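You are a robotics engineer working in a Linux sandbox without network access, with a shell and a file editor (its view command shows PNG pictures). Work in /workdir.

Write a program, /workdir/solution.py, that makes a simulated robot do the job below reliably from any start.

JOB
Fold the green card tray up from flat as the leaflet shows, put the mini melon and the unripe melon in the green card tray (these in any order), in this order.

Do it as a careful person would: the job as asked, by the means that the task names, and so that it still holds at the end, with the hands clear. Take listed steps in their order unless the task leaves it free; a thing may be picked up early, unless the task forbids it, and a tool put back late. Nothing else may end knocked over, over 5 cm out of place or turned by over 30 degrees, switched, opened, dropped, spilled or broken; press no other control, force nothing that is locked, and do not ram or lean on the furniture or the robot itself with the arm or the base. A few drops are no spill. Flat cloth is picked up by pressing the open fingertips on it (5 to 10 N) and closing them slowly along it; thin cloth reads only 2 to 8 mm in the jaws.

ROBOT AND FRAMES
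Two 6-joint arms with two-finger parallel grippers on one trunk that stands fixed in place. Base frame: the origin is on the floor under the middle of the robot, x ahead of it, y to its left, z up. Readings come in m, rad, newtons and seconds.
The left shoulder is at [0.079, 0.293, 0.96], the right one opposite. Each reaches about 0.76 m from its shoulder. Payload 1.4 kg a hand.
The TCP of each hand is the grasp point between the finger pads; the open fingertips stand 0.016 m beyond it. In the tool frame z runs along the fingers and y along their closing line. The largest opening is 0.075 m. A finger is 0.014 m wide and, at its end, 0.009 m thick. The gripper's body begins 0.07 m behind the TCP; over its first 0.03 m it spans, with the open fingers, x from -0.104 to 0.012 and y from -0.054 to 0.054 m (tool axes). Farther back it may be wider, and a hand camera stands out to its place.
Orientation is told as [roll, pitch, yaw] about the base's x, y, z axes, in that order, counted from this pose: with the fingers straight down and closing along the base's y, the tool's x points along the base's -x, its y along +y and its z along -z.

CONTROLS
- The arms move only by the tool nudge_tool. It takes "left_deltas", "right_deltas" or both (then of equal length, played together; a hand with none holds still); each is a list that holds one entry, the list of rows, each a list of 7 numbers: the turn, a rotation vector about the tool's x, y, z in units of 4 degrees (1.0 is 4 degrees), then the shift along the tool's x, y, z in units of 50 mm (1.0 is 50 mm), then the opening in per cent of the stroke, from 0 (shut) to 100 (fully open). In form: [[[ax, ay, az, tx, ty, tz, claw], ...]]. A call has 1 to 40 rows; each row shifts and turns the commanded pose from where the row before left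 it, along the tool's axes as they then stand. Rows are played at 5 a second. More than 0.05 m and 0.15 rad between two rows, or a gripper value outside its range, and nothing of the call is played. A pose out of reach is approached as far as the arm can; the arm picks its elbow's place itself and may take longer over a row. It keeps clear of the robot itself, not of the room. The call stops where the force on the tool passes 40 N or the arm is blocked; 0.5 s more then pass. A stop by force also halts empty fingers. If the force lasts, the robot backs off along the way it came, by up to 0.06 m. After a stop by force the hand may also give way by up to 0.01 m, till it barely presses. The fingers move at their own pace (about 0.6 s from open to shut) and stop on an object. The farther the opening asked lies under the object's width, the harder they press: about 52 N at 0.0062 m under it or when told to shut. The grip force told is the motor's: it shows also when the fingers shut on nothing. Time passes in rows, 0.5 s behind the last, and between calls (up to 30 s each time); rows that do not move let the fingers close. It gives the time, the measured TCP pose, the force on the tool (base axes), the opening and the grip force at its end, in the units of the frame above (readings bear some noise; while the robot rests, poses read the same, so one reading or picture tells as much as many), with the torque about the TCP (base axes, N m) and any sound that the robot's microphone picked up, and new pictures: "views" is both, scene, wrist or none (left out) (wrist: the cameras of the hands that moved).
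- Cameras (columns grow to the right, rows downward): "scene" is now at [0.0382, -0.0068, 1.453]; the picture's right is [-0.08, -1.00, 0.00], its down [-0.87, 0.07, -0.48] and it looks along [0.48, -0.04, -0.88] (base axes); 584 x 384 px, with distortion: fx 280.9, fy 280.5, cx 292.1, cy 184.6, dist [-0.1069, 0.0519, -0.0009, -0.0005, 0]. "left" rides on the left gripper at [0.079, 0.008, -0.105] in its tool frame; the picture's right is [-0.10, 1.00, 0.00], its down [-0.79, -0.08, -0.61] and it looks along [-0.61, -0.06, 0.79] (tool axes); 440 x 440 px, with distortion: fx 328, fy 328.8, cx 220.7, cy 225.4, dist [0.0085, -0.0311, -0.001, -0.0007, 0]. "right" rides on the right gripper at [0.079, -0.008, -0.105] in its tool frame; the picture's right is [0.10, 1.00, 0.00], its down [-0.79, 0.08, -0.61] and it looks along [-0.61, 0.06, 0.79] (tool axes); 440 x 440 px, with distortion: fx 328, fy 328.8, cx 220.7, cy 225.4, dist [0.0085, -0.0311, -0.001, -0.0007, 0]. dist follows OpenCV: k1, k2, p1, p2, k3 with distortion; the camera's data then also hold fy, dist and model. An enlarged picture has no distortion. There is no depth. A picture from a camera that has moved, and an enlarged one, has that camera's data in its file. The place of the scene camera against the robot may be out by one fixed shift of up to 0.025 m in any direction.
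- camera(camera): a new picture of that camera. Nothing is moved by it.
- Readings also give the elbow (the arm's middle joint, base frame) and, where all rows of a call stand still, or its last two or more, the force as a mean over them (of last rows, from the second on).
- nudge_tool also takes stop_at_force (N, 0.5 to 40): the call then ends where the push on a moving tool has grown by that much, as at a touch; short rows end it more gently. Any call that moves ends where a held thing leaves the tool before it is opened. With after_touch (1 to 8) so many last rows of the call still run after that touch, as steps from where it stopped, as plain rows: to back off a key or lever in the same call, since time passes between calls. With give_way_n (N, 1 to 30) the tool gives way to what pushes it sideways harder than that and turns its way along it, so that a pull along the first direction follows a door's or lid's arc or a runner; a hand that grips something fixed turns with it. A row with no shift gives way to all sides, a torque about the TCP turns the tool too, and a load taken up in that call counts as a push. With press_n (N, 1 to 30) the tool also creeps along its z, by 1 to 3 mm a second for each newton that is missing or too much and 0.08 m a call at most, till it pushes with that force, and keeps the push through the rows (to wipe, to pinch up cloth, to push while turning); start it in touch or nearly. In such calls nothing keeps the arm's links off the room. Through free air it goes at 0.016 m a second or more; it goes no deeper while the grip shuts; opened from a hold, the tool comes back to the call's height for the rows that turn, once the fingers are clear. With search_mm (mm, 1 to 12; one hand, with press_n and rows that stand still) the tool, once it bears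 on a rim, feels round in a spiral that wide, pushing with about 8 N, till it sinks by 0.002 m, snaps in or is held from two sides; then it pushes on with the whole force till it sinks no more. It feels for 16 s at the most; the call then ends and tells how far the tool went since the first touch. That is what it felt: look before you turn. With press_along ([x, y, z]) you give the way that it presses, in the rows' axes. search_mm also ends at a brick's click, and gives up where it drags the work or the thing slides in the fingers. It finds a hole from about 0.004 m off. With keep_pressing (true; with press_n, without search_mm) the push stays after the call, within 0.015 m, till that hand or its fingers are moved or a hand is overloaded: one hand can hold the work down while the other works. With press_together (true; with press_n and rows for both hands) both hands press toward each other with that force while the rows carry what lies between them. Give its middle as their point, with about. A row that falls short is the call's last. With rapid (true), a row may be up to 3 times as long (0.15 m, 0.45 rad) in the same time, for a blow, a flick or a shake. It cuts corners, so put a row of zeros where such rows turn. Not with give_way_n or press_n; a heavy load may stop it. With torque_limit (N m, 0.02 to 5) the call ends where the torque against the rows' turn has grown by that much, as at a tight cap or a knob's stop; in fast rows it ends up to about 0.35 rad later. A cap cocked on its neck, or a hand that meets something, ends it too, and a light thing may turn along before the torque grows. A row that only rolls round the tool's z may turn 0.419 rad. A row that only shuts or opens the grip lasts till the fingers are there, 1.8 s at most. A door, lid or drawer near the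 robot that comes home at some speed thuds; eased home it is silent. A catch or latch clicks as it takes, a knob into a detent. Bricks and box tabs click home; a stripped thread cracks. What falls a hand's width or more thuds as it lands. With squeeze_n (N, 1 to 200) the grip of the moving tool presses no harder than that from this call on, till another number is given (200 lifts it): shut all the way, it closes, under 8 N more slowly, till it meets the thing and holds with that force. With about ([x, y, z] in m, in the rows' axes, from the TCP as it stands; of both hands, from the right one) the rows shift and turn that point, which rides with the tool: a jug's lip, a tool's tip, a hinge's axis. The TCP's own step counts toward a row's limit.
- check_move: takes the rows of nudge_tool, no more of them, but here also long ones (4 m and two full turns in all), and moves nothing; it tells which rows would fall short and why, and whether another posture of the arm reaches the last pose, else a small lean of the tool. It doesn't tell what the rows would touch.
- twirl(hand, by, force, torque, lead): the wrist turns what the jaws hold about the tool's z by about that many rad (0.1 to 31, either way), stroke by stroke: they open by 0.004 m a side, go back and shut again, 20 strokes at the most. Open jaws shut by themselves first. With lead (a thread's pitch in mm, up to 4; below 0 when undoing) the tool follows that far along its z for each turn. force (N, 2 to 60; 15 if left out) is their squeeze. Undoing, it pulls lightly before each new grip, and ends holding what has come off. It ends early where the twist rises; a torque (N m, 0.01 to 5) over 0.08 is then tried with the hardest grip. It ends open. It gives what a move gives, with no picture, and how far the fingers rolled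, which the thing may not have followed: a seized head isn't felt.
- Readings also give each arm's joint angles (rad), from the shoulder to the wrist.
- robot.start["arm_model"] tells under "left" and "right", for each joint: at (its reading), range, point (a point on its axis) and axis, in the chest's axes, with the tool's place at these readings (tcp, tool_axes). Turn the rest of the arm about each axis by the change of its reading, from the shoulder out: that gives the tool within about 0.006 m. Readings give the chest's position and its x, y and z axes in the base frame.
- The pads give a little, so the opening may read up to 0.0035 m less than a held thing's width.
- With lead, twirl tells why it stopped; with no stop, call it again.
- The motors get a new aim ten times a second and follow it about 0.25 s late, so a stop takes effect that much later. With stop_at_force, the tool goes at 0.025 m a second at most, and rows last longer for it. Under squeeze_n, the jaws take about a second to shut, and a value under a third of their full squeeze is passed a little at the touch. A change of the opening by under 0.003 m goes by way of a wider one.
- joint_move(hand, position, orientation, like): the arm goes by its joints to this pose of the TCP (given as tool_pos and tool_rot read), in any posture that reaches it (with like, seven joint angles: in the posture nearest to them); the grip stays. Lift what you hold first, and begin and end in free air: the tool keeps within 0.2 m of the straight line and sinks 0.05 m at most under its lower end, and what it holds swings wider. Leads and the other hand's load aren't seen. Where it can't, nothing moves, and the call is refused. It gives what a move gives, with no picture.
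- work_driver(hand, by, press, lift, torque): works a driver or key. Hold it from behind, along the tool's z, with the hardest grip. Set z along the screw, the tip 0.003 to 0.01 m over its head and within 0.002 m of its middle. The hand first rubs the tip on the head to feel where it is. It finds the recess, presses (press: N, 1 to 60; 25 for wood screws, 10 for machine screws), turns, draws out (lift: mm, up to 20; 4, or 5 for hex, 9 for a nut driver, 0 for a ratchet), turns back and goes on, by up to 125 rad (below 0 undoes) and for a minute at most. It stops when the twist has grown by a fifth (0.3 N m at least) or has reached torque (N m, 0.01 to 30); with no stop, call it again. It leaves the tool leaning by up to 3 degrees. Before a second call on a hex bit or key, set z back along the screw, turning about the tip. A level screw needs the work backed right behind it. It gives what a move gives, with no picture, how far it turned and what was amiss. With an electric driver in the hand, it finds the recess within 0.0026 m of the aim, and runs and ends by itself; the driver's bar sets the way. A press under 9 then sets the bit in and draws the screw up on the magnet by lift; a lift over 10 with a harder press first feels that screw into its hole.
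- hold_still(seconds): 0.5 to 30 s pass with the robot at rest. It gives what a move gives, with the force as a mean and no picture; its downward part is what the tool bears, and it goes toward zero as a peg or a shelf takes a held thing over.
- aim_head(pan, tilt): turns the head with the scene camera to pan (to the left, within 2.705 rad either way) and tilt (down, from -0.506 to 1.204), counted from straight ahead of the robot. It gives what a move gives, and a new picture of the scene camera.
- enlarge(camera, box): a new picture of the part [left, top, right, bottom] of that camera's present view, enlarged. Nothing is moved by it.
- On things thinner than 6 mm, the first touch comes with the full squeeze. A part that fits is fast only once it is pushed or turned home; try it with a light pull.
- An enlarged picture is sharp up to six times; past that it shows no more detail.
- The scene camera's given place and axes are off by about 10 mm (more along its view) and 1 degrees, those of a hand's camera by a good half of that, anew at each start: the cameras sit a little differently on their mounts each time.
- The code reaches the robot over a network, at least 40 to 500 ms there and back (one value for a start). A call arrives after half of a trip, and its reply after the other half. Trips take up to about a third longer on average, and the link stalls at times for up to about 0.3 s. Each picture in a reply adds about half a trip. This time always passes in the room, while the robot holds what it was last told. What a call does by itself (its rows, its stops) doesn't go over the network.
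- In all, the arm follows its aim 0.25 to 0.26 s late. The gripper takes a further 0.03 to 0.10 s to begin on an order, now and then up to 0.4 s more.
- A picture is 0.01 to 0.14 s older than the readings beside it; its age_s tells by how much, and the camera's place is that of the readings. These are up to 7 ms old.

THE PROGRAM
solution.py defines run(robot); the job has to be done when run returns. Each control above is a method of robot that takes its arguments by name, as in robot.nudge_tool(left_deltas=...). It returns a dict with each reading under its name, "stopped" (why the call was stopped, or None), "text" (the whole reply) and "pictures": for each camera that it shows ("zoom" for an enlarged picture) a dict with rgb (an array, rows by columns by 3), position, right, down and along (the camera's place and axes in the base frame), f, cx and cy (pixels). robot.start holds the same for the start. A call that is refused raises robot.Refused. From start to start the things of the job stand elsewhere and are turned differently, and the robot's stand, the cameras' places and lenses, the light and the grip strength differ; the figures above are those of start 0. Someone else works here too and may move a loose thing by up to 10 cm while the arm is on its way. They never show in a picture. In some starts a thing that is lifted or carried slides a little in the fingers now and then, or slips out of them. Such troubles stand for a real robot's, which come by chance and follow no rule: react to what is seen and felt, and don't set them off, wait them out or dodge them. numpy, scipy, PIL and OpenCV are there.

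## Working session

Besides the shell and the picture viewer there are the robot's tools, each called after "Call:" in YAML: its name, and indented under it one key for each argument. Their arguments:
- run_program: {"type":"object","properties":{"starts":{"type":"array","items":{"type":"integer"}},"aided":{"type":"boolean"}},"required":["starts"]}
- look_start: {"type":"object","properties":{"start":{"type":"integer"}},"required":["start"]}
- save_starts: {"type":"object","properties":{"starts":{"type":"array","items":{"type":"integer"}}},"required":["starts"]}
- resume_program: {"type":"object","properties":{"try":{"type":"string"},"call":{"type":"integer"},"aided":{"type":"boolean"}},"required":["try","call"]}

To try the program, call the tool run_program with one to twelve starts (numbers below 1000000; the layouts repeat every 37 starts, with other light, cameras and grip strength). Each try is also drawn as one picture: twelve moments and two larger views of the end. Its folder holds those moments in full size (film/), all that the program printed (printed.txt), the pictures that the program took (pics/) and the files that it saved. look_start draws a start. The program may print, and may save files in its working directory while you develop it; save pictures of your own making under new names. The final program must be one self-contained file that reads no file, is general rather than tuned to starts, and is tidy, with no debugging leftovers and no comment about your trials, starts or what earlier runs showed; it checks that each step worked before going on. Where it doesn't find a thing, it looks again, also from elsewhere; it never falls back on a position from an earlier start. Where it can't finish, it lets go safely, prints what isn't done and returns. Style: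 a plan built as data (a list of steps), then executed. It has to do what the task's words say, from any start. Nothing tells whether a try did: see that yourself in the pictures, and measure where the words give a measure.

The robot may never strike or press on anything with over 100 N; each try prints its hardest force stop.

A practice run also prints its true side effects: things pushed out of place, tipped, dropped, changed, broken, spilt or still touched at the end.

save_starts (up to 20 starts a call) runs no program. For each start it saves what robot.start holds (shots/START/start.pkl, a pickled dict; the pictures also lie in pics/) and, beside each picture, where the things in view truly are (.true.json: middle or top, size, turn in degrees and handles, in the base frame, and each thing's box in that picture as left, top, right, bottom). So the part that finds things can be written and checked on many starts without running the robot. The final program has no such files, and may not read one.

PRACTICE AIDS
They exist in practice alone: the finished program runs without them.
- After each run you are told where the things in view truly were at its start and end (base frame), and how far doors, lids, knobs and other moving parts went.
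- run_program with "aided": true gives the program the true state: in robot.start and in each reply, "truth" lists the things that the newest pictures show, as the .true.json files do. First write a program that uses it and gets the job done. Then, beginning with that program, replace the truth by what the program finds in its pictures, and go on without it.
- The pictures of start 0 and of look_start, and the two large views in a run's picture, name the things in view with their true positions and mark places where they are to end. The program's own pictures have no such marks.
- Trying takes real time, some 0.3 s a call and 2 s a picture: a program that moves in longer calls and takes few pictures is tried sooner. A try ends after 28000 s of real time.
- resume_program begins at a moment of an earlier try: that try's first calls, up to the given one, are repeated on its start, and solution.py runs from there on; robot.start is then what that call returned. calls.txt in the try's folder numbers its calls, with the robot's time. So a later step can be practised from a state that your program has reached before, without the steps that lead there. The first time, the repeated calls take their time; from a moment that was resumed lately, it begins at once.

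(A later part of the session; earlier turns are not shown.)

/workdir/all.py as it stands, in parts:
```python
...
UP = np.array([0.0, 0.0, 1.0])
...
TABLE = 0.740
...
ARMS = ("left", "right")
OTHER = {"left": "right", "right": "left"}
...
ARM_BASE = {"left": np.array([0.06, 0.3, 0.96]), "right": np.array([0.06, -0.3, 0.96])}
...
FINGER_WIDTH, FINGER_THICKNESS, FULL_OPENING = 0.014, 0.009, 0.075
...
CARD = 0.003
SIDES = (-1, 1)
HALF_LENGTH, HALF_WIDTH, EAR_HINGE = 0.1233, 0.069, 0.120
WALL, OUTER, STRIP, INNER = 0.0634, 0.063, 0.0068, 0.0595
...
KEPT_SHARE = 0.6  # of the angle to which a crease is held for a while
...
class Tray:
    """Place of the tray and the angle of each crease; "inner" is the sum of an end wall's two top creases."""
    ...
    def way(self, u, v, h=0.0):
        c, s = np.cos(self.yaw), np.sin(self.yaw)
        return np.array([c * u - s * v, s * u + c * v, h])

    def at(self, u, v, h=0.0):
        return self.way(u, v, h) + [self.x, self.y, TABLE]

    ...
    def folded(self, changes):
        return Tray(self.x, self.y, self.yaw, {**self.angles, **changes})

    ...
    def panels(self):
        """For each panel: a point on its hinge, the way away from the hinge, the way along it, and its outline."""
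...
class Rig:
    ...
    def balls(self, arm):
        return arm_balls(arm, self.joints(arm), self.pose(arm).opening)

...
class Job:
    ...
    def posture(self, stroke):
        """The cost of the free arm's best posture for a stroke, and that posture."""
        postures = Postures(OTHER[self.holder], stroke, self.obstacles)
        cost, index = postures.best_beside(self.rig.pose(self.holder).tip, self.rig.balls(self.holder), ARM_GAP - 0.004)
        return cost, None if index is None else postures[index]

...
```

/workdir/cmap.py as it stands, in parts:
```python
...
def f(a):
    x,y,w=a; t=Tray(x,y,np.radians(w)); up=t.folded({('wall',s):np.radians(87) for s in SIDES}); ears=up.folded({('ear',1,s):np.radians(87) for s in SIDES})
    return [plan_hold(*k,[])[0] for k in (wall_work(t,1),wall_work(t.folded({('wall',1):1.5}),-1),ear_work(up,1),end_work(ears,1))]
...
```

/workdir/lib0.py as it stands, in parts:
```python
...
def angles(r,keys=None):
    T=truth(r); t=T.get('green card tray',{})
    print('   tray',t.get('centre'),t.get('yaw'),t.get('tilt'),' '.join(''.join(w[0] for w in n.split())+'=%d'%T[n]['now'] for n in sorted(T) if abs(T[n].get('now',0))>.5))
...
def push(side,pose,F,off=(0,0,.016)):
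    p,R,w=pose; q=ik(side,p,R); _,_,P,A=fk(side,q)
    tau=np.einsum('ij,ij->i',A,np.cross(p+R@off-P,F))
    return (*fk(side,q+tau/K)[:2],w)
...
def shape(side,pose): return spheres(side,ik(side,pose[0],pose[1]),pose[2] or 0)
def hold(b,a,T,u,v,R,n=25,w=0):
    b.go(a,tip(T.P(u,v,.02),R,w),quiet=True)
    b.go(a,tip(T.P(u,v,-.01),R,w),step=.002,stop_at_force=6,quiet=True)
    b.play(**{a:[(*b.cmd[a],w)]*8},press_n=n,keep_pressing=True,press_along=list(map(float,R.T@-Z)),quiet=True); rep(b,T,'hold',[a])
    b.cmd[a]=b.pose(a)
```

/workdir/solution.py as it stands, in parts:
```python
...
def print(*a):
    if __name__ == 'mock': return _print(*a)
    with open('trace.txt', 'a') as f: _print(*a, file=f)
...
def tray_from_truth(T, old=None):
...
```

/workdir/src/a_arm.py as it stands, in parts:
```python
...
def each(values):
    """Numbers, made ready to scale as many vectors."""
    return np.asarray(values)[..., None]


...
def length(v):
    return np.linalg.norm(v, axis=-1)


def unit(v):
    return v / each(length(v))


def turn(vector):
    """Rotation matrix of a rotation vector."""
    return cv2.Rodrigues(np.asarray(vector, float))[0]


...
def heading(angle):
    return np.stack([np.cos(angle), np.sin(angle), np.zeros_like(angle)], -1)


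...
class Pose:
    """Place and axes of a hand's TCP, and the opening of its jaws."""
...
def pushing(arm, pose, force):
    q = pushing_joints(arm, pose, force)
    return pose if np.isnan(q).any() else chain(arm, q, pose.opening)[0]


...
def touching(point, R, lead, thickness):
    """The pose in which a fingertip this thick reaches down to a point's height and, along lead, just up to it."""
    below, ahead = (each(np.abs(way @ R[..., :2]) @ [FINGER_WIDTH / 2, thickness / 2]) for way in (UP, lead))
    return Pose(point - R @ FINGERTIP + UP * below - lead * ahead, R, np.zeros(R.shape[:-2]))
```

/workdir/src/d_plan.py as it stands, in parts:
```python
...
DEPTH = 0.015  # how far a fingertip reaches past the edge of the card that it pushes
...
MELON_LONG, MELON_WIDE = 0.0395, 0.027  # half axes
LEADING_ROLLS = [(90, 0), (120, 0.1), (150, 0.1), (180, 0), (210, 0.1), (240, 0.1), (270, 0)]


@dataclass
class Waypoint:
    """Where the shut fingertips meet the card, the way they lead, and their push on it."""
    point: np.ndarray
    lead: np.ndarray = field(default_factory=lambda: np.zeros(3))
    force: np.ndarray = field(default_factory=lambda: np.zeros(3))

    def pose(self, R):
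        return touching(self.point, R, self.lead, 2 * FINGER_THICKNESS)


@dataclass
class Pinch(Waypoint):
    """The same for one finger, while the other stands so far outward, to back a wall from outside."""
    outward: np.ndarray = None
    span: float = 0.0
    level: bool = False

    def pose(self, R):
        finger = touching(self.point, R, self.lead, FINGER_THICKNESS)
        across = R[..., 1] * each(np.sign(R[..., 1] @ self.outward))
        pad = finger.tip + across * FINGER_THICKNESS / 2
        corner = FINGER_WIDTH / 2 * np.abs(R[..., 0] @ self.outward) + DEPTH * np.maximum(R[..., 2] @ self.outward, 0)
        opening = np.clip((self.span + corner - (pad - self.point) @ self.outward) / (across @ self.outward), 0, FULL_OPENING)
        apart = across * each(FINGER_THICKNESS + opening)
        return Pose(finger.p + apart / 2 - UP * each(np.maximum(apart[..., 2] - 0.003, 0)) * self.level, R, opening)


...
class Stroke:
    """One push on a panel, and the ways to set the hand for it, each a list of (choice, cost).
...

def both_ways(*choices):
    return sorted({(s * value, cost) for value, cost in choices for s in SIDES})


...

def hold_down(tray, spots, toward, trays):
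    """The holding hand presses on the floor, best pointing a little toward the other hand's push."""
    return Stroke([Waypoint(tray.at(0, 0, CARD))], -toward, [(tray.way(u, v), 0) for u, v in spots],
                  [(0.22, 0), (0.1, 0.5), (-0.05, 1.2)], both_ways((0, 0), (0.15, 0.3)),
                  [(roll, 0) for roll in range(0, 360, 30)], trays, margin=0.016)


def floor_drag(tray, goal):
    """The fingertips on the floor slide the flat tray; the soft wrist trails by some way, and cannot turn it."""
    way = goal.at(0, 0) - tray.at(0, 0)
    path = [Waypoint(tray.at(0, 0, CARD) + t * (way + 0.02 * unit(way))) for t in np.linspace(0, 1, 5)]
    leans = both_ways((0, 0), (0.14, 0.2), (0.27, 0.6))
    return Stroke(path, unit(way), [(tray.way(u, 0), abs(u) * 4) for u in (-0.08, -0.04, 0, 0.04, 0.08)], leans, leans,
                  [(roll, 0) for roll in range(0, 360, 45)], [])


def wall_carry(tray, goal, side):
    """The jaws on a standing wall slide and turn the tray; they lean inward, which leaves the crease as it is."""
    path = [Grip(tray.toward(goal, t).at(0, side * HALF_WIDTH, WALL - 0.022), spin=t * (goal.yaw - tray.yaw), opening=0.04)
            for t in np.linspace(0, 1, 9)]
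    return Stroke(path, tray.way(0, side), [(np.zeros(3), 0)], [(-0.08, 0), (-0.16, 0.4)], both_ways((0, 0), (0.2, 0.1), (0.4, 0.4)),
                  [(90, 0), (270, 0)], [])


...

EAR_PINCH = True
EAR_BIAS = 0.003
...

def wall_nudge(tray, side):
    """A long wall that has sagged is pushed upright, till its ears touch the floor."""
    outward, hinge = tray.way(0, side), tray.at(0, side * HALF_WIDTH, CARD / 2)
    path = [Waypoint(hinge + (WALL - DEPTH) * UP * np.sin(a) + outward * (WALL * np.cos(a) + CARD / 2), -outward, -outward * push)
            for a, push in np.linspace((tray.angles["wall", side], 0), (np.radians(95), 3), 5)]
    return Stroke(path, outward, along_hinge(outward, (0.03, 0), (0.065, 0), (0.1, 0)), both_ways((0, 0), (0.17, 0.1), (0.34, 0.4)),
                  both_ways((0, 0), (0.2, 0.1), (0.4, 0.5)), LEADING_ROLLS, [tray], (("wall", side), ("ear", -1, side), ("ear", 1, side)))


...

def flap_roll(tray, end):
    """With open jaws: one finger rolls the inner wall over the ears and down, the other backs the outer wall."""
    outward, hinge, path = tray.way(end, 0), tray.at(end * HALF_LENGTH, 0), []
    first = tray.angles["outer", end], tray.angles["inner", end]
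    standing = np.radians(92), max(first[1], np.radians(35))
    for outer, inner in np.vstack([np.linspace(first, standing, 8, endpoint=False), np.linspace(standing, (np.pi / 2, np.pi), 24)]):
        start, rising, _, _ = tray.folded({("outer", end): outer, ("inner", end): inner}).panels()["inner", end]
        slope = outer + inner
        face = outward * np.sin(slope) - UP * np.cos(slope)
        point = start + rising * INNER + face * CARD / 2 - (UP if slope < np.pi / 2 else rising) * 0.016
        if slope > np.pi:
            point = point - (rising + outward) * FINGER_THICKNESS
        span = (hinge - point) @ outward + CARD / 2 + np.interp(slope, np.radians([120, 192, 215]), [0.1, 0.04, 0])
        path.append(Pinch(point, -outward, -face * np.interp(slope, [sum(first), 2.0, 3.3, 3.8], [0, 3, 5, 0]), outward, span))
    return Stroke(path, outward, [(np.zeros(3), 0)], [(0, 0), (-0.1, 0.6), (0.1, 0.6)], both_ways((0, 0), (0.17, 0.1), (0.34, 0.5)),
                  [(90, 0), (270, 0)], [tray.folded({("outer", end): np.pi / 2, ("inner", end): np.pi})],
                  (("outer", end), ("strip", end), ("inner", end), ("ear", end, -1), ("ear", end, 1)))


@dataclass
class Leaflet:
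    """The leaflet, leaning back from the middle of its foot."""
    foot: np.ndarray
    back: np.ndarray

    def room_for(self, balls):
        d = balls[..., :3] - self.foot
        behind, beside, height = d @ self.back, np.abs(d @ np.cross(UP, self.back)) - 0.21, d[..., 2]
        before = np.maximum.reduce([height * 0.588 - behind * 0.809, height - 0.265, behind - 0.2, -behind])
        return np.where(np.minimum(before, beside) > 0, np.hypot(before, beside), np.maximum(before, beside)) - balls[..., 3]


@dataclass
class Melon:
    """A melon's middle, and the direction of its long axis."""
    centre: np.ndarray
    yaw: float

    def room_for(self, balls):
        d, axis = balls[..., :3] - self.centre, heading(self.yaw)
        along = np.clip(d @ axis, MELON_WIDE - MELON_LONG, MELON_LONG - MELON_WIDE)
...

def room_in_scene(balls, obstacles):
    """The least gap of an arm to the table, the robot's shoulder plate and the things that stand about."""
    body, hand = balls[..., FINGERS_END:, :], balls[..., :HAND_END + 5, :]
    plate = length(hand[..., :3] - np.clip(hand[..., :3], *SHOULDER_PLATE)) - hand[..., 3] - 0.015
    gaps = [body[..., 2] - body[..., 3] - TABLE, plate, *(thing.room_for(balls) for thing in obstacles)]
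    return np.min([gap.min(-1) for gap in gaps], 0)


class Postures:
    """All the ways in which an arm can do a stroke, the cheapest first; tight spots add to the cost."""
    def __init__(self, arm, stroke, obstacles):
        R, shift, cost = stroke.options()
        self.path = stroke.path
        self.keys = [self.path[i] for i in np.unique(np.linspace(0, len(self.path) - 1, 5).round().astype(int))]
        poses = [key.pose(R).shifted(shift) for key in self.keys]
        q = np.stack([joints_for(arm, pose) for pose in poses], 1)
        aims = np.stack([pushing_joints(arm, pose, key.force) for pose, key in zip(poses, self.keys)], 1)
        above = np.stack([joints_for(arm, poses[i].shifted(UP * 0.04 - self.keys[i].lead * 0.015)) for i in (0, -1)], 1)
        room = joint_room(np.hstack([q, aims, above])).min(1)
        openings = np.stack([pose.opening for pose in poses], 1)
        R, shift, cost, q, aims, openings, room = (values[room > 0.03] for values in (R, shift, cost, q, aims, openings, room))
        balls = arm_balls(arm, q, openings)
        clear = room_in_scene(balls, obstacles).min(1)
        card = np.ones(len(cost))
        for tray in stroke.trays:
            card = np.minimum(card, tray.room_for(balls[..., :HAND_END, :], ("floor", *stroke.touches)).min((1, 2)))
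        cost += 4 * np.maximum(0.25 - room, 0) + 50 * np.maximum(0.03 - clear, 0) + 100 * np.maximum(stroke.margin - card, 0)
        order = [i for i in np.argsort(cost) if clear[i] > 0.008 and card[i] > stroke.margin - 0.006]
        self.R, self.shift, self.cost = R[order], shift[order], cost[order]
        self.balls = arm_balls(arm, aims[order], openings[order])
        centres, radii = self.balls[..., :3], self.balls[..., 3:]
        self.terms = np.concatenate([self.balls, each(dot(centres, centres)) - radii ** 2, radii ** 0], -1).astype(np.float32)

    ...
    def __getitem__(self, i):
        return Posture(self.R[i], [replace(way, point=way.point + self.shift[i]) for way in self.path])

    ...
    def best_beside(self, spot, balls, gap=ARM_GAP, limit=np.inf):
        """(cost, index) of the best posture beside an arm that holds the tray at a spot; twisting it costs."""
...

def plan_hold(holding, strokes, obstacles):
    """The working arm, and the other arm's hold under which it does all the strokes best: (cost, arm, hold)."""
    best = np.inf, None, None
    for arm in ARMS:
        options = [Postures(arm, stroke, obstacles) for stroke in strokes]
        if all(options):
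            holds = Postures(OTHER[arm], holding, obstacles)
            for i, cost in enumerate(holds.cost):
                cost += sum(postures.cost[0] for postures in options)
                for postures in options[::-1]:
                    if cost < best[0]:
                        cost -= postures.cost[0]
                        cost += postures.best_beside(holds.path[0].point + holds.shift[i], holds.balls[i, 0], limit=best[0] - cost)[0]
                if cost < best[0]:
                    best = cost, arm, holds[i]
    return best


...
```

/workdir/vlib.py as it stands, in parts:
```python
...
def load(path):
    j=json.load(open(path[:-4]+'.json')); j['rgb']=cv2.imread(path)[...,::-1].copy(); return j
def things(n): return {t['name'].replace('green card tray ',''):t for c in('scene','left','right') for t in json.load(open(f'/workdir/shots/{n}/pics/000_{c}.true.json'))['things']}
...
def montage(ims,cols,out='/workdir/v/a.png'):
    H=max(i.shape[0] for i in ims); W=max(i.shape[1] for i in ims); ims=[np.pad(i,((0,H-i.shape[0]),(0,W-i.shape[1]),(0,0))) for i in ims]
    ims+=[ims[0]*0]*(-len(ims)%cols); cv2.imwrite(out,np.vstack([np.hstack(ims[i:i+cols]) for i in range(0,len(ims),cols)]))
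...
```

View /workdir/start0/pics/000_scene.png

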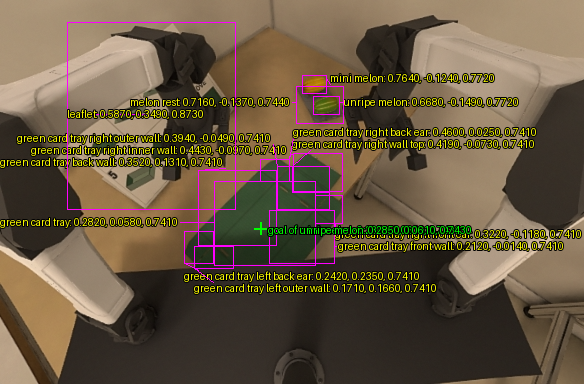

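```bash
cd /workdir; ls runs/046_start58; tail -25 runs/046_start58/solution.py 2>/dev/null; cat runs/046_start58/calls.txt | tail -22 | cut -c1-200; cat cmap.py; python3 - <<'E'
from vlib import *
L=pickle.load(open('leaf.pkl','rb'))
for n in range(37):
    T=things(n); t=tray_from_truth(T); f,b=L[n]
    ms=[T.get(k) for k in('mini melon','unripe melon')]
    print(n,f"{t.x:.2f} {t.y:.2f} {np.degrees(t.yaw):.0f} | leaf {f[0]:.2f} {f[1]:.2f} {np.degrees(np.arctan2(b[1],b[0])):.0f} |",*[f"{m['centre'][0]:.2f} {m['centre'][1]:.2f} {m['yaw']:.0f} ;" if m else '-' for m in ms])
E
```

```text
calls.txt
film
film.png
log.pkl
pics
printed.txt
solution.py
trace.txt
            if self.tray.angles[crease] >= np.radians(least): return
            print('==', action.__name__, args); action(*args); self.look()
        if self.tray.angles[crease] < np.radians(least): raise StepFailed(str(crease))
def roll(self, end):
    rig = self.rig; rig.bear_down('left', 18)
    arm, posture = self.at_end(end, flap_roll(self.tray, end))
    self.push_through(arm, posture, 0)
    last = posture.pose(-1); out = self.tray.way(end, 0)
    for down, w in ((0.008, 0.026), (0.02, 0.028)):
        p = last.shifted(-UP * down)
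        rig.move(arm, [last.opened(w)] * 2 + [p.opened(w).shifted(-out * 0.005)] * 3, step=0.005)
        self.note("lower", arm, True)
        rig.move(arm, [p.opened(0.0).shifted(UP * 0.003)] * 5)
        self.note("pinched", arm, True)
        rig.move(arm, [p.opened(0.0).shifted(UP * 0.012)] * 3)
        self.note("pulled", arm, True)
        if 'click' in rig.heard: break
    print(rig.reply['text'][:600])
    self.rig.move(arm, [last.opened(0.035)] * 3 + [last.opened(0.035).shifted(UP * 0.09)], step=0.02, squeeze_n=200)
def run(robot):
    j = TrueJob(robot); j.holder = 'left'
    j.tray = Tray(.404,.001,np.radians(-79)); j.look()
    try:
        roll(j, 1); j.look()
    except StepFailed as e: print('FAILED', e)
129 293.2 s nudge_tool
130 292.6 s camera
131 292.7 s camera
132 294.9 s nudge_tool
133 295.8 s joint_move
134 298.7 s nudge_tool
135 306.6 s nudge_tool
136 306.7 s camera
137 308.5 s nudge_tool
138 308.6 s camera
139 310.2 s nudge_tool
140 310.3 s camera
141 311.5 s nudge_tool
142 311.6 s camera
143 314.0 s nudge_tool
144 314.1 s camera
145 315.8 s nudge_tool
146 315.9 s camera
147 317.1 s nudge_tool
148 317.2 s camera
149 319.4 s nudge_tool
150 319.5 s camera
import sys, os; os.environ['OMP_NUM_THREADS']=os.environ['OPENBLAS_NUM_THREADS']='1'
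import glob, types, pickle
sys.modules['m']=types.ModuleType('m'); G={'__name__':'m'}; exec(''.join(open(f).read() for f in sorted(glob.glob('src/*.py'))),G); globals().update({k:v for k,v in G.items() if k[:2]!='__'})
from multiprocessing import Pool
XS=[.30,.34,.38,.42,.46,.50]; YS=[.18,.12,.06,0,-.06]; YAWS=[-30,-50,-70,-90,-110]
def f(a):
    x,y,w=a; t=Tray(x,y,np.radians(w)); up=t.folded({('wall',s):np.radians(87) for s in SIDES}); ears=up.folded({('ear',1,s):np.radians(87) for s in SIDES})
    return [plan_hold(*k,[])[0] for k in (wall_work(t,1),wall_work(t.folded({('wall',1):1.5}),-1),ear_work(up,1),end_work(ears,1))]
if __name__=='__main__':
    A=list(product(XS,YS,YAWS)); R=dict(zip(A,Pool(2).map(f,A)))
    for k,n in enumerate(['wall+','wall-','ears+','end+']):
        print(n,'   '.join(f'yaw {w:<17}' for w in YAWS))
        for x in XS[::-1]: print(f'{x:.2f} '+' | '.join(' '.join('  . ' if R[x,y,w][k]>20 else f'{R[x,y,w][k]:4.1f}' for y in YS) for w in YAWS))
0 0.28 0.06 -44 | leaf 0.53 0.27 55 | 0.76 -0.12 106 ; 0.67 -0.15 -74 ;
1 0.43 0.16 -91 | leaf 0.64 0.17 -2 | 0.65 -0.13 127 ; 0.57 -0.18 -53 ;
2 0.43 0.12 -56 | leaf 0.50 0.36 51 | 0.68 -0.21 81 ; 0.58 -0.19 -99 ;
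3 0.42 0.21 -51 | leaf 0.51 0.40 48 | 0.52 -0.12 -49 ; 0.60 -0.06 131 ;
4 0.29 0.09 -48 | leaf 0.56 0.25 46 | 0.73 -0.12 9 ; 0.72 -0.02 -171 ;
5 0.31 0.11 -33 | leaf 0.55 0.22 65 | 0.73 -0.05 124 ; 0.64 -0.10 -56 ;
6 0.48 0.21 -82 | leaf 0.73 0.37 4 | 0.52 -0.17 -165 ; 0.54 -0.26 15 ;
7 0.40 0.13 -67 | leaf 0.61 0.31 45 | 0.76 -0.15 23 ; 0.72 -0.06 -157 ;
8 0.50 0.20 -97 | leaf 0.75 0.33 5 | 0.49 -0.25 -174 ; 0.50 -0.35 6 ;
9 0.44 0.13 -44 | leaf 0.59 0.31 38 | 0.67 -0.24 2 ; 0.66 -0.14 -178 ;
10 0.46 0.22 -101 | leaf 0.82 0.30 5 | 0.45 -0.29 -38 ; 0.51 -0.21 142 ;
11 0.39 0.09 -30 | leaf 0.48 0.36 47 | 0.80 -0.21 111 ; 0.71 -0.25 -69 ;
12 0.33 0.09 -38 | leaf 0.47 0.31 39 | 0.69 -0.04 -166 ; 0.72 -0.14 14 ;
13 0.30 0.15 -58 | leaf 0.41 0.27 45 | 0.55 -0.16 -2 ; 0.55 -0.06 178 ;
14 0.30 0.24 -56 | leaf 0.47 0.31 43 | 0.72 -0.01 -29 ; 0.77 0.08 151 ;
15 0.47 0.01 -48 | leaf 0.45 0.29 58 | 0.65 -0.27 -69 ; 0.74 -0.23 111 ;
16 0.32 0.06 -63 | leaf 0.43 0.37 64 | 0.62 -0.05 117 ; 0.53 -0.09 -63 ;
17 0.36 0.02 -58 | leaf 0.51 0.26 30 | 0.77 -0.20 69 ; 0.68 -0.17 -111 ;
18 0.36 0.15 -55 | leaf 0.50 0.41 46 | 0.76 -0.08 -177 ; 0.76 -0.18 3 ;
19 0.52 0.26 -112 | leaf 0.72 0.41 -1 | 0.60 -0.21 38 ; 0.54 -0.13 -142 ;
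20 0.38 0.18 -40 | leaf 0.54 0.28 37 | 0.70 -0.18 89 ; 0.60 -0.18 -91 ;
21 0.41 0.07 -60 | leaf 0.47 0.25 54 | 0.68 -0.07 -18 ; 0.71 0.02 162 ;
22 0.34 0.06 -61 | leaf 0.42 0.32 35 | 0.71 -0.12 166 ; 0.68 -0.21 -14 ;
23 0.34 0.08 -44 | leaf 0.55 0.27 24 | 0.68 -0.20 66 ; 0.59 -0.15 -114 ;
24 0.37 0.10 -47 | leaf 0.47 0.25 42 | 0.74 -0.23 70 ; 0.65 -0.19 -110 ;
25 0.27 0.14 -77 | leaf 0.47 0.28 32 | 0.68 -0.14 -8 ; 0.69 -0.04 172 ;
26 0.47 0.19 -79 | leaf 0.71 0.19 -14 | 0.62 -0.25 39 ; 0.56 -0.17 -141 ;
27 0.36 0.17 -20 | leaf 0.56 0.31 49 | 0.67 -0.03 -144 ; 0.72 -0.11 36 ;
28 0.43 0.00 -40 | leaf 0.66 0.18 50 | 0.75 -0.25 9 ; 0.74 -0.15 -171 ;
29 0.41 0.12 -32 | leaf 0.49 0.35 63 | 0.77 -0.18 65 ; 0.68 -0.14 -115 ;
30 0.32 0.10 -34 | leaf 0.53 0.39 43 | 0.68 -0.11 161 ; 0.64 -0.20 -19 ;
31 0.35 0.09 -59 | leaf 0.45 0.24 40 | 0.64 -0.16 161 ; 0.61 -0.26 -19 ;
32 0.46 0.20 -105 | leaf 0.72 0.26 11 | 0.46 -0.30 -28 ; 0.51 -0.21 152 ;
33 0.29 0.15 -30 | leaf 0.50 0.35 60 | 0.67 -0.10 -122 ; 0.76 -0.15 58 ;
34 0.35 0.25 -13 | leaf 0.54 0.41 48 | 0.67 -0.01 -119 ; 0.75 -0.06 61 ;
35 0.45 -0.00 -31 | leaf 0.59 0.14 45 | 0.65 -0.24 -100 ; 0.74 -0.26 80 ;
36 0.31 0.12 -60 | leaf 0.53 0.26 52 | 0.63 -0.04 131 ; 0.55 -0.10 -49 ;
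```

```bash
cd /workdir; mkdir -p old; cp -r src old/src_047; cp dev.py old/dev_047.py; python3 - <<'E'
import re
s=open('src/d_plan.py').read()
def swap(old,new):
    global s
    assert s.count(old)==1,(s.count(old),old)
    s=s.replace(old,new)
def between(a,b,new):
    global s
    i=s.index(a); j=s.index(b,i) if b else len(s)
    s=s[:i]+new+s[j:]
between('@dataclass\nclass Pinch','@dataclass\nclass Stroke','''@dataclass
class Pinch(Waypoint):
    """The same for one finger, while the other stands so far outward, to back a wall from outside."""
    span: float = 0.0

    def pose(self, R):
        finger, outward = touching(self.point, R, self.lead, FINGER_THICKNESS), -self.lead
        across = R[..., 1] * each(np.sign(R[..., 1] @ outward))
        pad = finger.tip + across * FINGER_THICKNESS / 2
        corner = FINGER_WIDTH / 2 * np.abs(R[..., 0] @ outward) + DEPTH * np.maximum(R[..., 2] @ outward, 0)
        opening = np.clip((self.span + corner - (pad - self.point) @ outward) / (across @ outward), 0, FULL_OPENING)
        return Pose(finger.p + across * each(FINGER_THICKNESS + opening) / 2, R, opening)


@dataclass
class Grip(Waypoint):
    """The jaws round a point, or so far short of it; what they hold has turned by spin since the stroke began."""
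    opening: float = 0.0
    short: float = 0.0
    spin: float = 0.0

    def pose(self, R):
        R = turn(UP * self.spin) @ R
        return Pose(self.point - R[..., 2] * self.short, R, np.full(R.shape[:-2], self.opening))


''')
between('@dataclass\nclass Posture:','def both_ways','''@dataclass
class Posture:
    """An arm's way to do a stroke: the tool's axes, and the shift of the path."""
    arm: str
    R: np.ndarray
    shift: np.ndarray
    path: list

    def shifted(self, by):
        return replace(self, shift=self.shift + by)

    def pose(self, index):
        return self.path[index].pose(self.R).shifted(self.shift)

    def aims(self):
        return [pushing(self.arm, self.pose(index), way.force) for index, way in enumerate(self.path)]


''')
between('def hold_down','def floor_drag','''def hold_down(tray, spots, toward, force, trays):
    """The holding hand presses on the floor, best pointing a little toward the other hand's push."""
    return Stroke([Waypoint(tray.at(0, 0, CARD), force=-UP * force)], -toward, [(tray.way(u, v), 0) for u, v in spots],
                  [(0.22, 0), (0.1, 0.5), (-0.05, 1.2)], both_ways((0, 0), (0.15, 0.3)),
                  [(roll, 0) for roll in range(0, 360, 30)], trays, margin=0.016)


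def wall_hold(tray, side, trays):
    spots = [(u, -v * side) for u in (-0.085, -0.045, 0.0, 0.045, 0.085) for v in (0.0, 0.025)]
    return hold_down(tray, spots, tray.way(0, side), 26, trays)


def end_hold(tray, end, force, trays):
    return hold_down(tray, [(-end * u, 0) for u in (0, 0.04, 0.08)], tray.way(end, 0), force, trays)


''')
swap("WALL - 0.022), spin=t * (goal.yaw - tray.yaw), opening=0.04)","WALL - 0.006), spin=t * (goal.yaw - tray.yaw), opening=0.04)")
between('EAR_PINCH = True','def wall_nudge','''def ear_path(tray, end, side, last, push):
    """Round an ear's hinge to an angle: at first low and far out, or the wall would tip and dig the ear into the flap."""
    crease, path = ("ear", end, side), []
    first = tray.angles[crease]
    for a in np.linspace(first, last, int(abs(last - first) / 0.14) + 3):
        radius, height = (np.interp(np.degrees(a), [20, 90], values) for values in ([0.05, 0.04], [0.032, 0.047]))
        hinge, away, rising, _ = tray.folded({crease: a}).panels()[crease]
        lead = unit(np.cross(UP, away)) * -end * side * np.sign(last - first)
        path.append(Waypoint(hinge + away * radius + rising * height - lead * CARD / 2, lead, lead * np.interp(abs(a - first), [0, 0.4], [0, push])))
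    return path


def ear_turn(tray, end, side):
    """An ear is taken nearly onto its long wall; one that was there before and sprang back too far is taken farther."""
    angle = np.degrees(tray.angles["ear", end, side])
    last = EAR_AIM if angle < 45 else min(EAR_AIM + (88 - angle) / KEPT_SHARE, 172)
    return Stroke(ear_path(tray, end, side, np.radians(last), 3), tray.way(end, 0), NO_SHIFT, both_ways((0, 0), (0.17, 0.1), (0.34, 0.4)),
                  [(0, 0), (end * side * 0.17, 0.3), (end * side * 0.34, 1.0)], [(180 + twist, abs(twist) / 40) for twist in (-30, -15, 0, 15, 30)],
                  [tray], (("ear", end, side), ("wall", side)))


def ear_ease(tray, end, side):
    """An ear that stands too far in would catch the inner wall, and is pushed back."""
    return Stroke(ear_path(tray, end, side, min(np.radians(80), tray.angles["ear", end, side] - 0.1), 1), tray.way(end, 0), NO_SHIFT,
                  both_ways((0, 0), (0.17, 0.1), (0.34, 0.4)), both_ways((0, 0), (0.17, 0.3), (0.34, 1.0)), LEADING_ROLLS,
                  [tray], (("ear", end, side), ("wall", side)))


''')
swap("LEADING_ROLLS = [","EAR_AIM = 158\nNO_SHIFT = [(np.zeros(3), 0)]\nLEADING_ROLLS = [")
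s=s.replace("[(np.zeros(3), 0)], [","NO_SHIFT, [")
between('def flap_roll','@dataclass\nclass Leaflet','''def flap_roll(tray, end):
    """With open jaws: one finger rolls the inner wall over the ears and most of the way down, the other backs the outer wall."""
    outward, hinge, path = tray.way(end, 0), tray.at(end * HALF_LENGTH, 0), []
    first = tray.angles["outer", end], tray.angles["inner", end]
    standing = np.radians(92), max(first[1], np.radians(35))
    for outer, inner in np.vstack([np.linspace(first, standing, 8, endpoint=False), np.linspace(standing, np.radians([90, 152]), 21)]):
        start, rising, _, _ = tray.folded({("outer", end): outer, ("inner", end): inner}).panels()["inner", end]
        slope = outer + inner
        face = outward * np.sin(slope) - UP * np.cos(slope)
        point = start + rising * INNER + face * CARD / 2 - (UP if slope < np.pi / 2 else rising) * 0.016
        if slope > np.pi:
            point = point - outward * FINGER_THICKNESS - rising * np.interp(np.degrees(slope), [200, 242], [FINGER_THICKNESS, -0.003])
        span = (hinge - point) @ outward + CARD / 2 + np.interp(slope, np.radians([120, 192, 215]), [0.1, 0.04, 0])
        path.append(Pinch(point, -outward, -face * np.interp(slope, [sum(first), 2.0, 3.3, 3.8], [0, 3, 5, 0]), span))
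    return Stroke(path, outward, NO_SHIFT, [(0, 0), (-0.1, 0.6), (0.1, 0.6)], both_ways((0, 0), (0.17, 0.1), (0.34, 0.5)),
                  [(90, 0), (270, 0)], [tray.folded({("outer", end): np.pi / 2, ("inner", end): np.pi})],
                  (("outer", end), ("strip", end), ("inner", end), ("ear", end, -1), ("ear", end, 1)))


def top_press(tray, end):
    """A press on top of a rolled end wall sends its tabs home."""
    path = [Waypoint(tray.at(end * (HALF_LENGTH - 0.004), 0, OUTER + 0.005), force=-UP * force) for force in (0, 6, 12, 18, 18)]
    return Stroke(path, tray.way(end, 0), NO_SHIFT, both_ways((0, 0), (0.1, 0.5)), both_ways((0, 0), (0.17, 0.3)),
                  [(roll, 0.3 * (roll % 180 == 0)) for roll in range(0, 360, 90)], [])


def melon_grasp(melon):
    """The jaws close across a melon; the hand leans along it as far as its reach requires."""
    path = [Grip(melon.centre + UP * 0.003, opening=FULL_OPENING, short=short) for short in (0.11, 0.055, 0)]
    return Stroke(path, heading(melon.yaw), NO_SHIFT, both_ways((0, 0), (0.3, 0.1), (0.6, 0.3), (0.85, 0.6), (1.1, 1.0), (1.35, 1.5)),
                  both_ways((0, 0), (0.2, 0.2), (0.4, 0.7), (0.6, 1.5), (0.8, 2.5)),
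                  [(roll + twist, (twist / 22) ** 2) for roll in (0, 180) for twist in (-36, -24, -12, 0, 12, 24, 36)], [])


def melon_lay(tray, end, yaw, pitch):
    """A melon that the jaws hold at a pitch is laid, about level and along yaw, in one half of the tray."""
    path = [Grip(tray.at(end * 0.054, 0, CARD + MELON_WIDE + 0.003), opening=0.068, short=short) for short in (0.05, 0)]
    return Stroke(path, heading(yaw), NO_SHIFT, [(-np.tan(pitch + tilt), cost) for tilt, cost in both_ways((0, 0), (0.2, 0.2), (0.4, 0.7), (0.6, 1.5))],
                  both_ways((0, 0), (0.2, 0.3)), [(0, 0)], [tray], margin=0.01)


''')
swap('''def room_in_scene(balls, obstacles):
    """The least gap of an arm to the table, the robot's shoulder plate and the things that stand about."""''','''class Ground:
    """The table and the melons' low rest, for fingertips that are not to touch them."""

    @staticmethod
    def room_for(balls):
        return 3 * (balls[..., 2] - balls[..., 3] - TABLE - 0.003)


def room_in_scene(balls, obstacles):
    """The least gap of an arm to the table, the robot's shoulder plate and the things that stand about."""''')
swap("        self.path = stroke.path\n","        self.arm, self.path = arm, stroke.path\n")
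swap("Posture(self.R[i], [replace(way, point=way.point + self.shift[i]) for way in self.path])","Posture(self.arm, self.R[i], self.shift[i], self.path)")
between('def plan_hold',None,'''def plan_hold(holding, stroke, obstacles):
    """The cost of the best way for one arm to hold the tray while the other does a stroke, and that hold."""
    best = np.inf, None
    for arm in ARMS:
        if postures := Postures(arm, stroke, obstacles):
            holds = Postures(OTHER[arm], holding, obstacles)
            for i, cost in enumerate(holds.cost):
                if cost + postures.cost[0] < best[0]:
                    cost += postures.best_beside(holds.path[0].point + holds.shift[i], holds.balls[i, 0], limit=best[0] - cost)[0]
                    if cost < best[0]:
                        best = cost, holds[i]
    return best


def plan_alone(arms, strokes, obstacles):
    """The cost of the best way for one of the arms to do one of the strokes, and that posture."""
    options = [postures for arm in arms for stroke in strokes if (postures := Postures(arm, stroke, obstacles))]
    return min(((postures.cost[0], postures[0]) for postures in options), key=lambda option: option[0], default=(np.inf, None))

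''')
open('src/d_plan.py','w').write(s)
E
cat > t5.py <<'E'
from vlib import *
L=pickle.load(open('leaf.pkl','rb'))
# ear side lean sign: the tool must not point outward
t=Tray(.4,0,-1.2).folded({('wall',s):1.5 for s in SIDES})
for e in SIDES:
  for s in SIDES:
    R,_,c=ear_turn(t,e,s).options(); print(e,s,(R[:,:,2]@t.way(0,s)).min().round(2),(R[:,:,2]@t.way(0,s)).max().round(2))
for n in range(37):
    T=things(n); ms={k:Melon(np.array(T[k]['centre']),np.radians(T[k]['yaw'])) for k in('mini melon','unripe melon') if k in T}
    out=''
    for k,m in ms.items():
        obs=[Leaflet(*L[n]),Ground]+[o for j,o in ms.items() if j!=k]
        t0=time.time(); c,p=plan_alone(ARMS,[melon_grasp(m)],obs)
        if p: out+=f" | {c:.1f} {p.arm[0]} tilt {np.degrees(np.arccos(-p.R[2,2])):.0f} slope {np.degrees(np.arcsin(abs(p.R[2,1]))):.0f} skew {np.degrees(np.arcsin(abs(p.R[:,1]@heading(m.yaw)))):.0f}"
        else:
            c,p=plan_alone(ARMS,[melon_grasp(m)],obs[:2]); out+=f' | NONE alone {c:.1f} r={length((m.centre-ARM_BASE["right"])[:2]):.2f}'
    print(n,out,f'{time.time()-t0:.2f}s')
E
python3 t5.py
```

```text
-1 -1 -0.32 0.0
-1 1 -0.32 0.0
1 -1 -0.32 0.0
1 1 -0.32 0.0
0  | NONE alone inf r=0.73 | 3.4 r tilt 27 slope 14 skew 23 0.05s
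1  | 2.2 r tilt 41 slope 20 skew 11 | 0.7 r tilt 20 slope 11 skew 0 0.06s
2  | 2.7 r tilt 43 slope 12 skew 12 | 0.7 r tilt 20 slope 11 skew 0 0.06s
3  | 0.7 r tilt 11 slope 11 skew 0 | 1.5 l tilt 48 slope 13 skew 12 0.07s
4  | 2.7 r tilt 53 slope 16 skew 12 | NONE alone inf r=0.72 0.08s
5  | NONE alone inf r=0.71 | 1.9 r tilt 36 slope 15 skew 12 0.05s
6  | 0.6 r tilt 17 slope 0 skew 0 | 0.6 r tilt 17 slope 0 skew 0 0.05s
7  | 7.4 r tilt 56 slope 17 skew 34 | 2.9 r tilt 53 slope 16 skew 12 0.04s
8  | 0.6 r tilt 17 slope 0 skew 0 | 0.6 r tilt 17 slope 0 skew 0 0.05s
9  | 0.9 r tilt 31 slope 7 skew 12 | 1.2 r tilt 40 slope 10 skew 12 0.05s
10  | 0.6 r tilt 0 slope 0 skew 0 | 0.6 r tilt 17 slope 0 skew 0 0.07s
11  | NONE alone inf r=0.75 | 3.6 r tilt 51 slope 20 skew 11 0.04s
12  | 2.3 r tilt 53 slope 0 skew 0 | 1.7 r tilt 48 slope 13 skew 12 0.04s
13  | 0.6 r tilt 17 slope 0 skew 0 | 0.8 r tilt 31 slope 0 skew 0 0.08s
14  | NONE alone inf r=0.72 | NONE alone inf r=0.80 0.10s
15  | 0.7 r tilt 20 slope 11 skew 0 | NONE alone inf r=0.68 0.07s
16  | 2.1 l tilt 48 slope 13 skew 12 | 0.6 r tilt 11 slope 11 skew 0 0.08s
17  | NONE alone inf r=0.72 | 1.6 r tilt 48 slope 11 skew 0 0.05s
18  | NONE alone inf r=0.73 | NONE alone inf r=0.71 0.07s
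19  | 0.9 r tilt 31 slope 0 skew 0 | 0.6 r tilt 17 slope 0 skew 0 0.07s
20  | 6.8 r tilt 49 slope 8 skew 36 | 0.7 r tilt 11 slope 11 skew 0 0.06s
21  | 1.5 r tilt 48 slope 11 skew 0 | NONE alone inf r=0.73 0.07s
22  | 2.1 r tilt 48 slope 11 skew 0 | 1.2 r tilt 40 slope 10 skew 12 0.05s
23  | 2.1 r tilt 32 slope 18 skew 11 | 0.7 r tilt 20 slope 11 skew 0 0.06s
24  | NONE alone 5.4 r=0.69 | 0.9 r tilt 32 slope 11 skew 0 0.10s
25  | 1.2 r tilt 40 slope 10 skew 12 | 2.6 r tilt 53 slope 16 skew 12 0.04s
26  | 0.8 r tilt 31 slope 0 skew 0 | 0.6 r tilt 17 slope 0 skew 0 0.06s
27  | 1.5 r tilt 48 slope 13 skew 12 | 2.6 r tilt 53 slope 16 skew 12 0.07s
28  | 2.3 r tilt 53 slope 0 skew 0 | 2.4 r tilt 53 slope 0 skew 0 0.06s
29  | NONE alone inf r=0.72 | 1.6 r tilt 48 slope 11 skew 0 0.05s
30  | 1.7 r tilt 48 slope 0 skew 0 | 0.9 r tilt 31 slope 0 skew 0 0.05s
31  | 1.1 r tilt 31 slope 0 skew 0 | 0.7 r tilt 20 slope 11 skew 0 0.06s
32  | 0.6 r tilt 17 slope 0 skew 0 | 0.6 r tilt 17 slope 0 skew 0 0.07s
33  | 1.2 r tilt 41 slope 11 skew 0 | NONE alone inf r=0.71 0.08s
34  | 1.8 r tilt 48 slope 11 skew 0 | NONE alone inf r=0.73 0.07s
35  | 1.3 r tilt 32 slope 11 skew 0 | NONE alone inf r=0.69 0.08s
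36  | 1.5 l tilt 48 slope 13 skew 12 | 0.7 r tilt 20 slope 11 skew 0 0.08s
```

```bash
cd /workdir; python3 - <<'E'
from vlib import *
ims=[]
for n in (3,6,8,10,13,16,19,26,32,36,15,31):
    T=things(n); best=None
    for c in ('right','left','scene'):
        for t in json.load(open(f'shots/{n}/pics/000_{c}.true.json'))['things']:
            if t['name']=='melon rest':
                b=t['box']; a=(b[2]-b[0])*(b[3]-b[1])
                if best is None or a>best[0]: best=a,c,b
    _,c,b=best; im=start(n)['pictures'][c]['rgb'][...,::-1]; cx,cy=(b[0]+b[2])//2,(b[1]+b[3])//2; r=int(max(b[2]-b[0],b[3]-b[1])*.65)
    im=np.pad(im,((200,200),(200,200),(0,0)))[cy+200-r:cy+200+r,cx+200-r:cx+200+r]; ims.append(cv2.resize(im,(280,280),interpolation=cv2.INTER_CUBIC))
montage(ims,4); print(T['melon rest'],T['mini melon'])
E
```

```text
Traceback (most recent call last):
  File "<stdin>", line 10, in <module>
TypeError: cannot unpack non-iterable NoneType object
```

View /workdir/v/a.png

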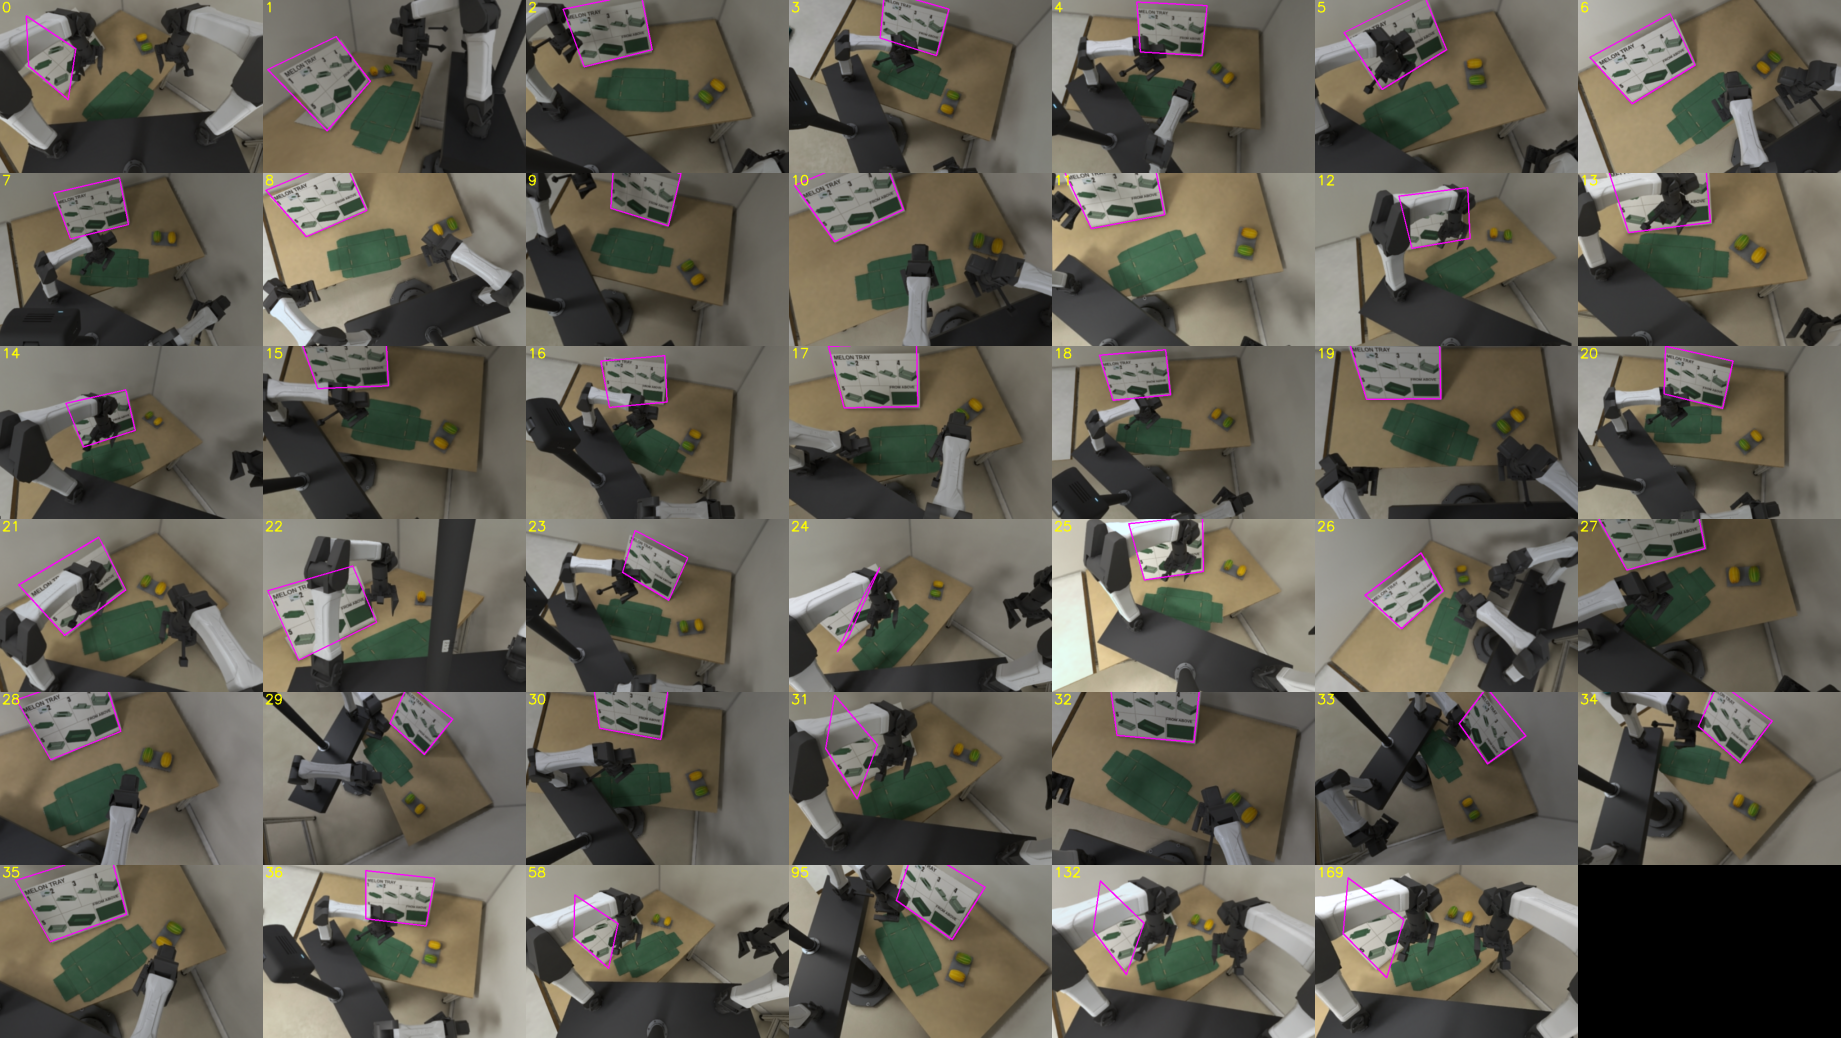

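```bash
cd /workdir; python3 - <<'E'
from vlib import *
ims=[]
for n in range(37):
    T=things(n); best=None
    for c in ('right','left','scene'):
        for t in json.load(open(f'shots/{n}/pics/000_{c}.true.json'))['things']:
            if t['name']=='melon rest':
                b=t['box']; a=(b[2]-b[0])*(b[3]-b[1])
                if best is None or a>best[0]: best=a,c,b
    if not best: continue
    a,c,b=best; im=start(n)['pictures'][c]['rgb'][...,::-1]; cx,cy=(b[0]+b[2])//2,(b[1]+b[3])//2; r=int(max(b[2]-b[0],b[3]-b[1])*.65)
    im=np.pad(im,((200,200),(200,200),(0,0)))[cy+200-r:cy+200+r,cx+200-r:cx+200+r]; ims.append((a,cv2.resize(im,(280,280),interpolation=cv2.INTER_CUBIC))); last=T
montage([i for a,i in sorted(ims,key=lambda x:-x[0])[:8]],4); print(last['melon rest'],last['mini melon'])
E
```

```text
Traceback (most recent call last):
  File "<stdin>", line 8, in <module>
KeyError: 'box'
```

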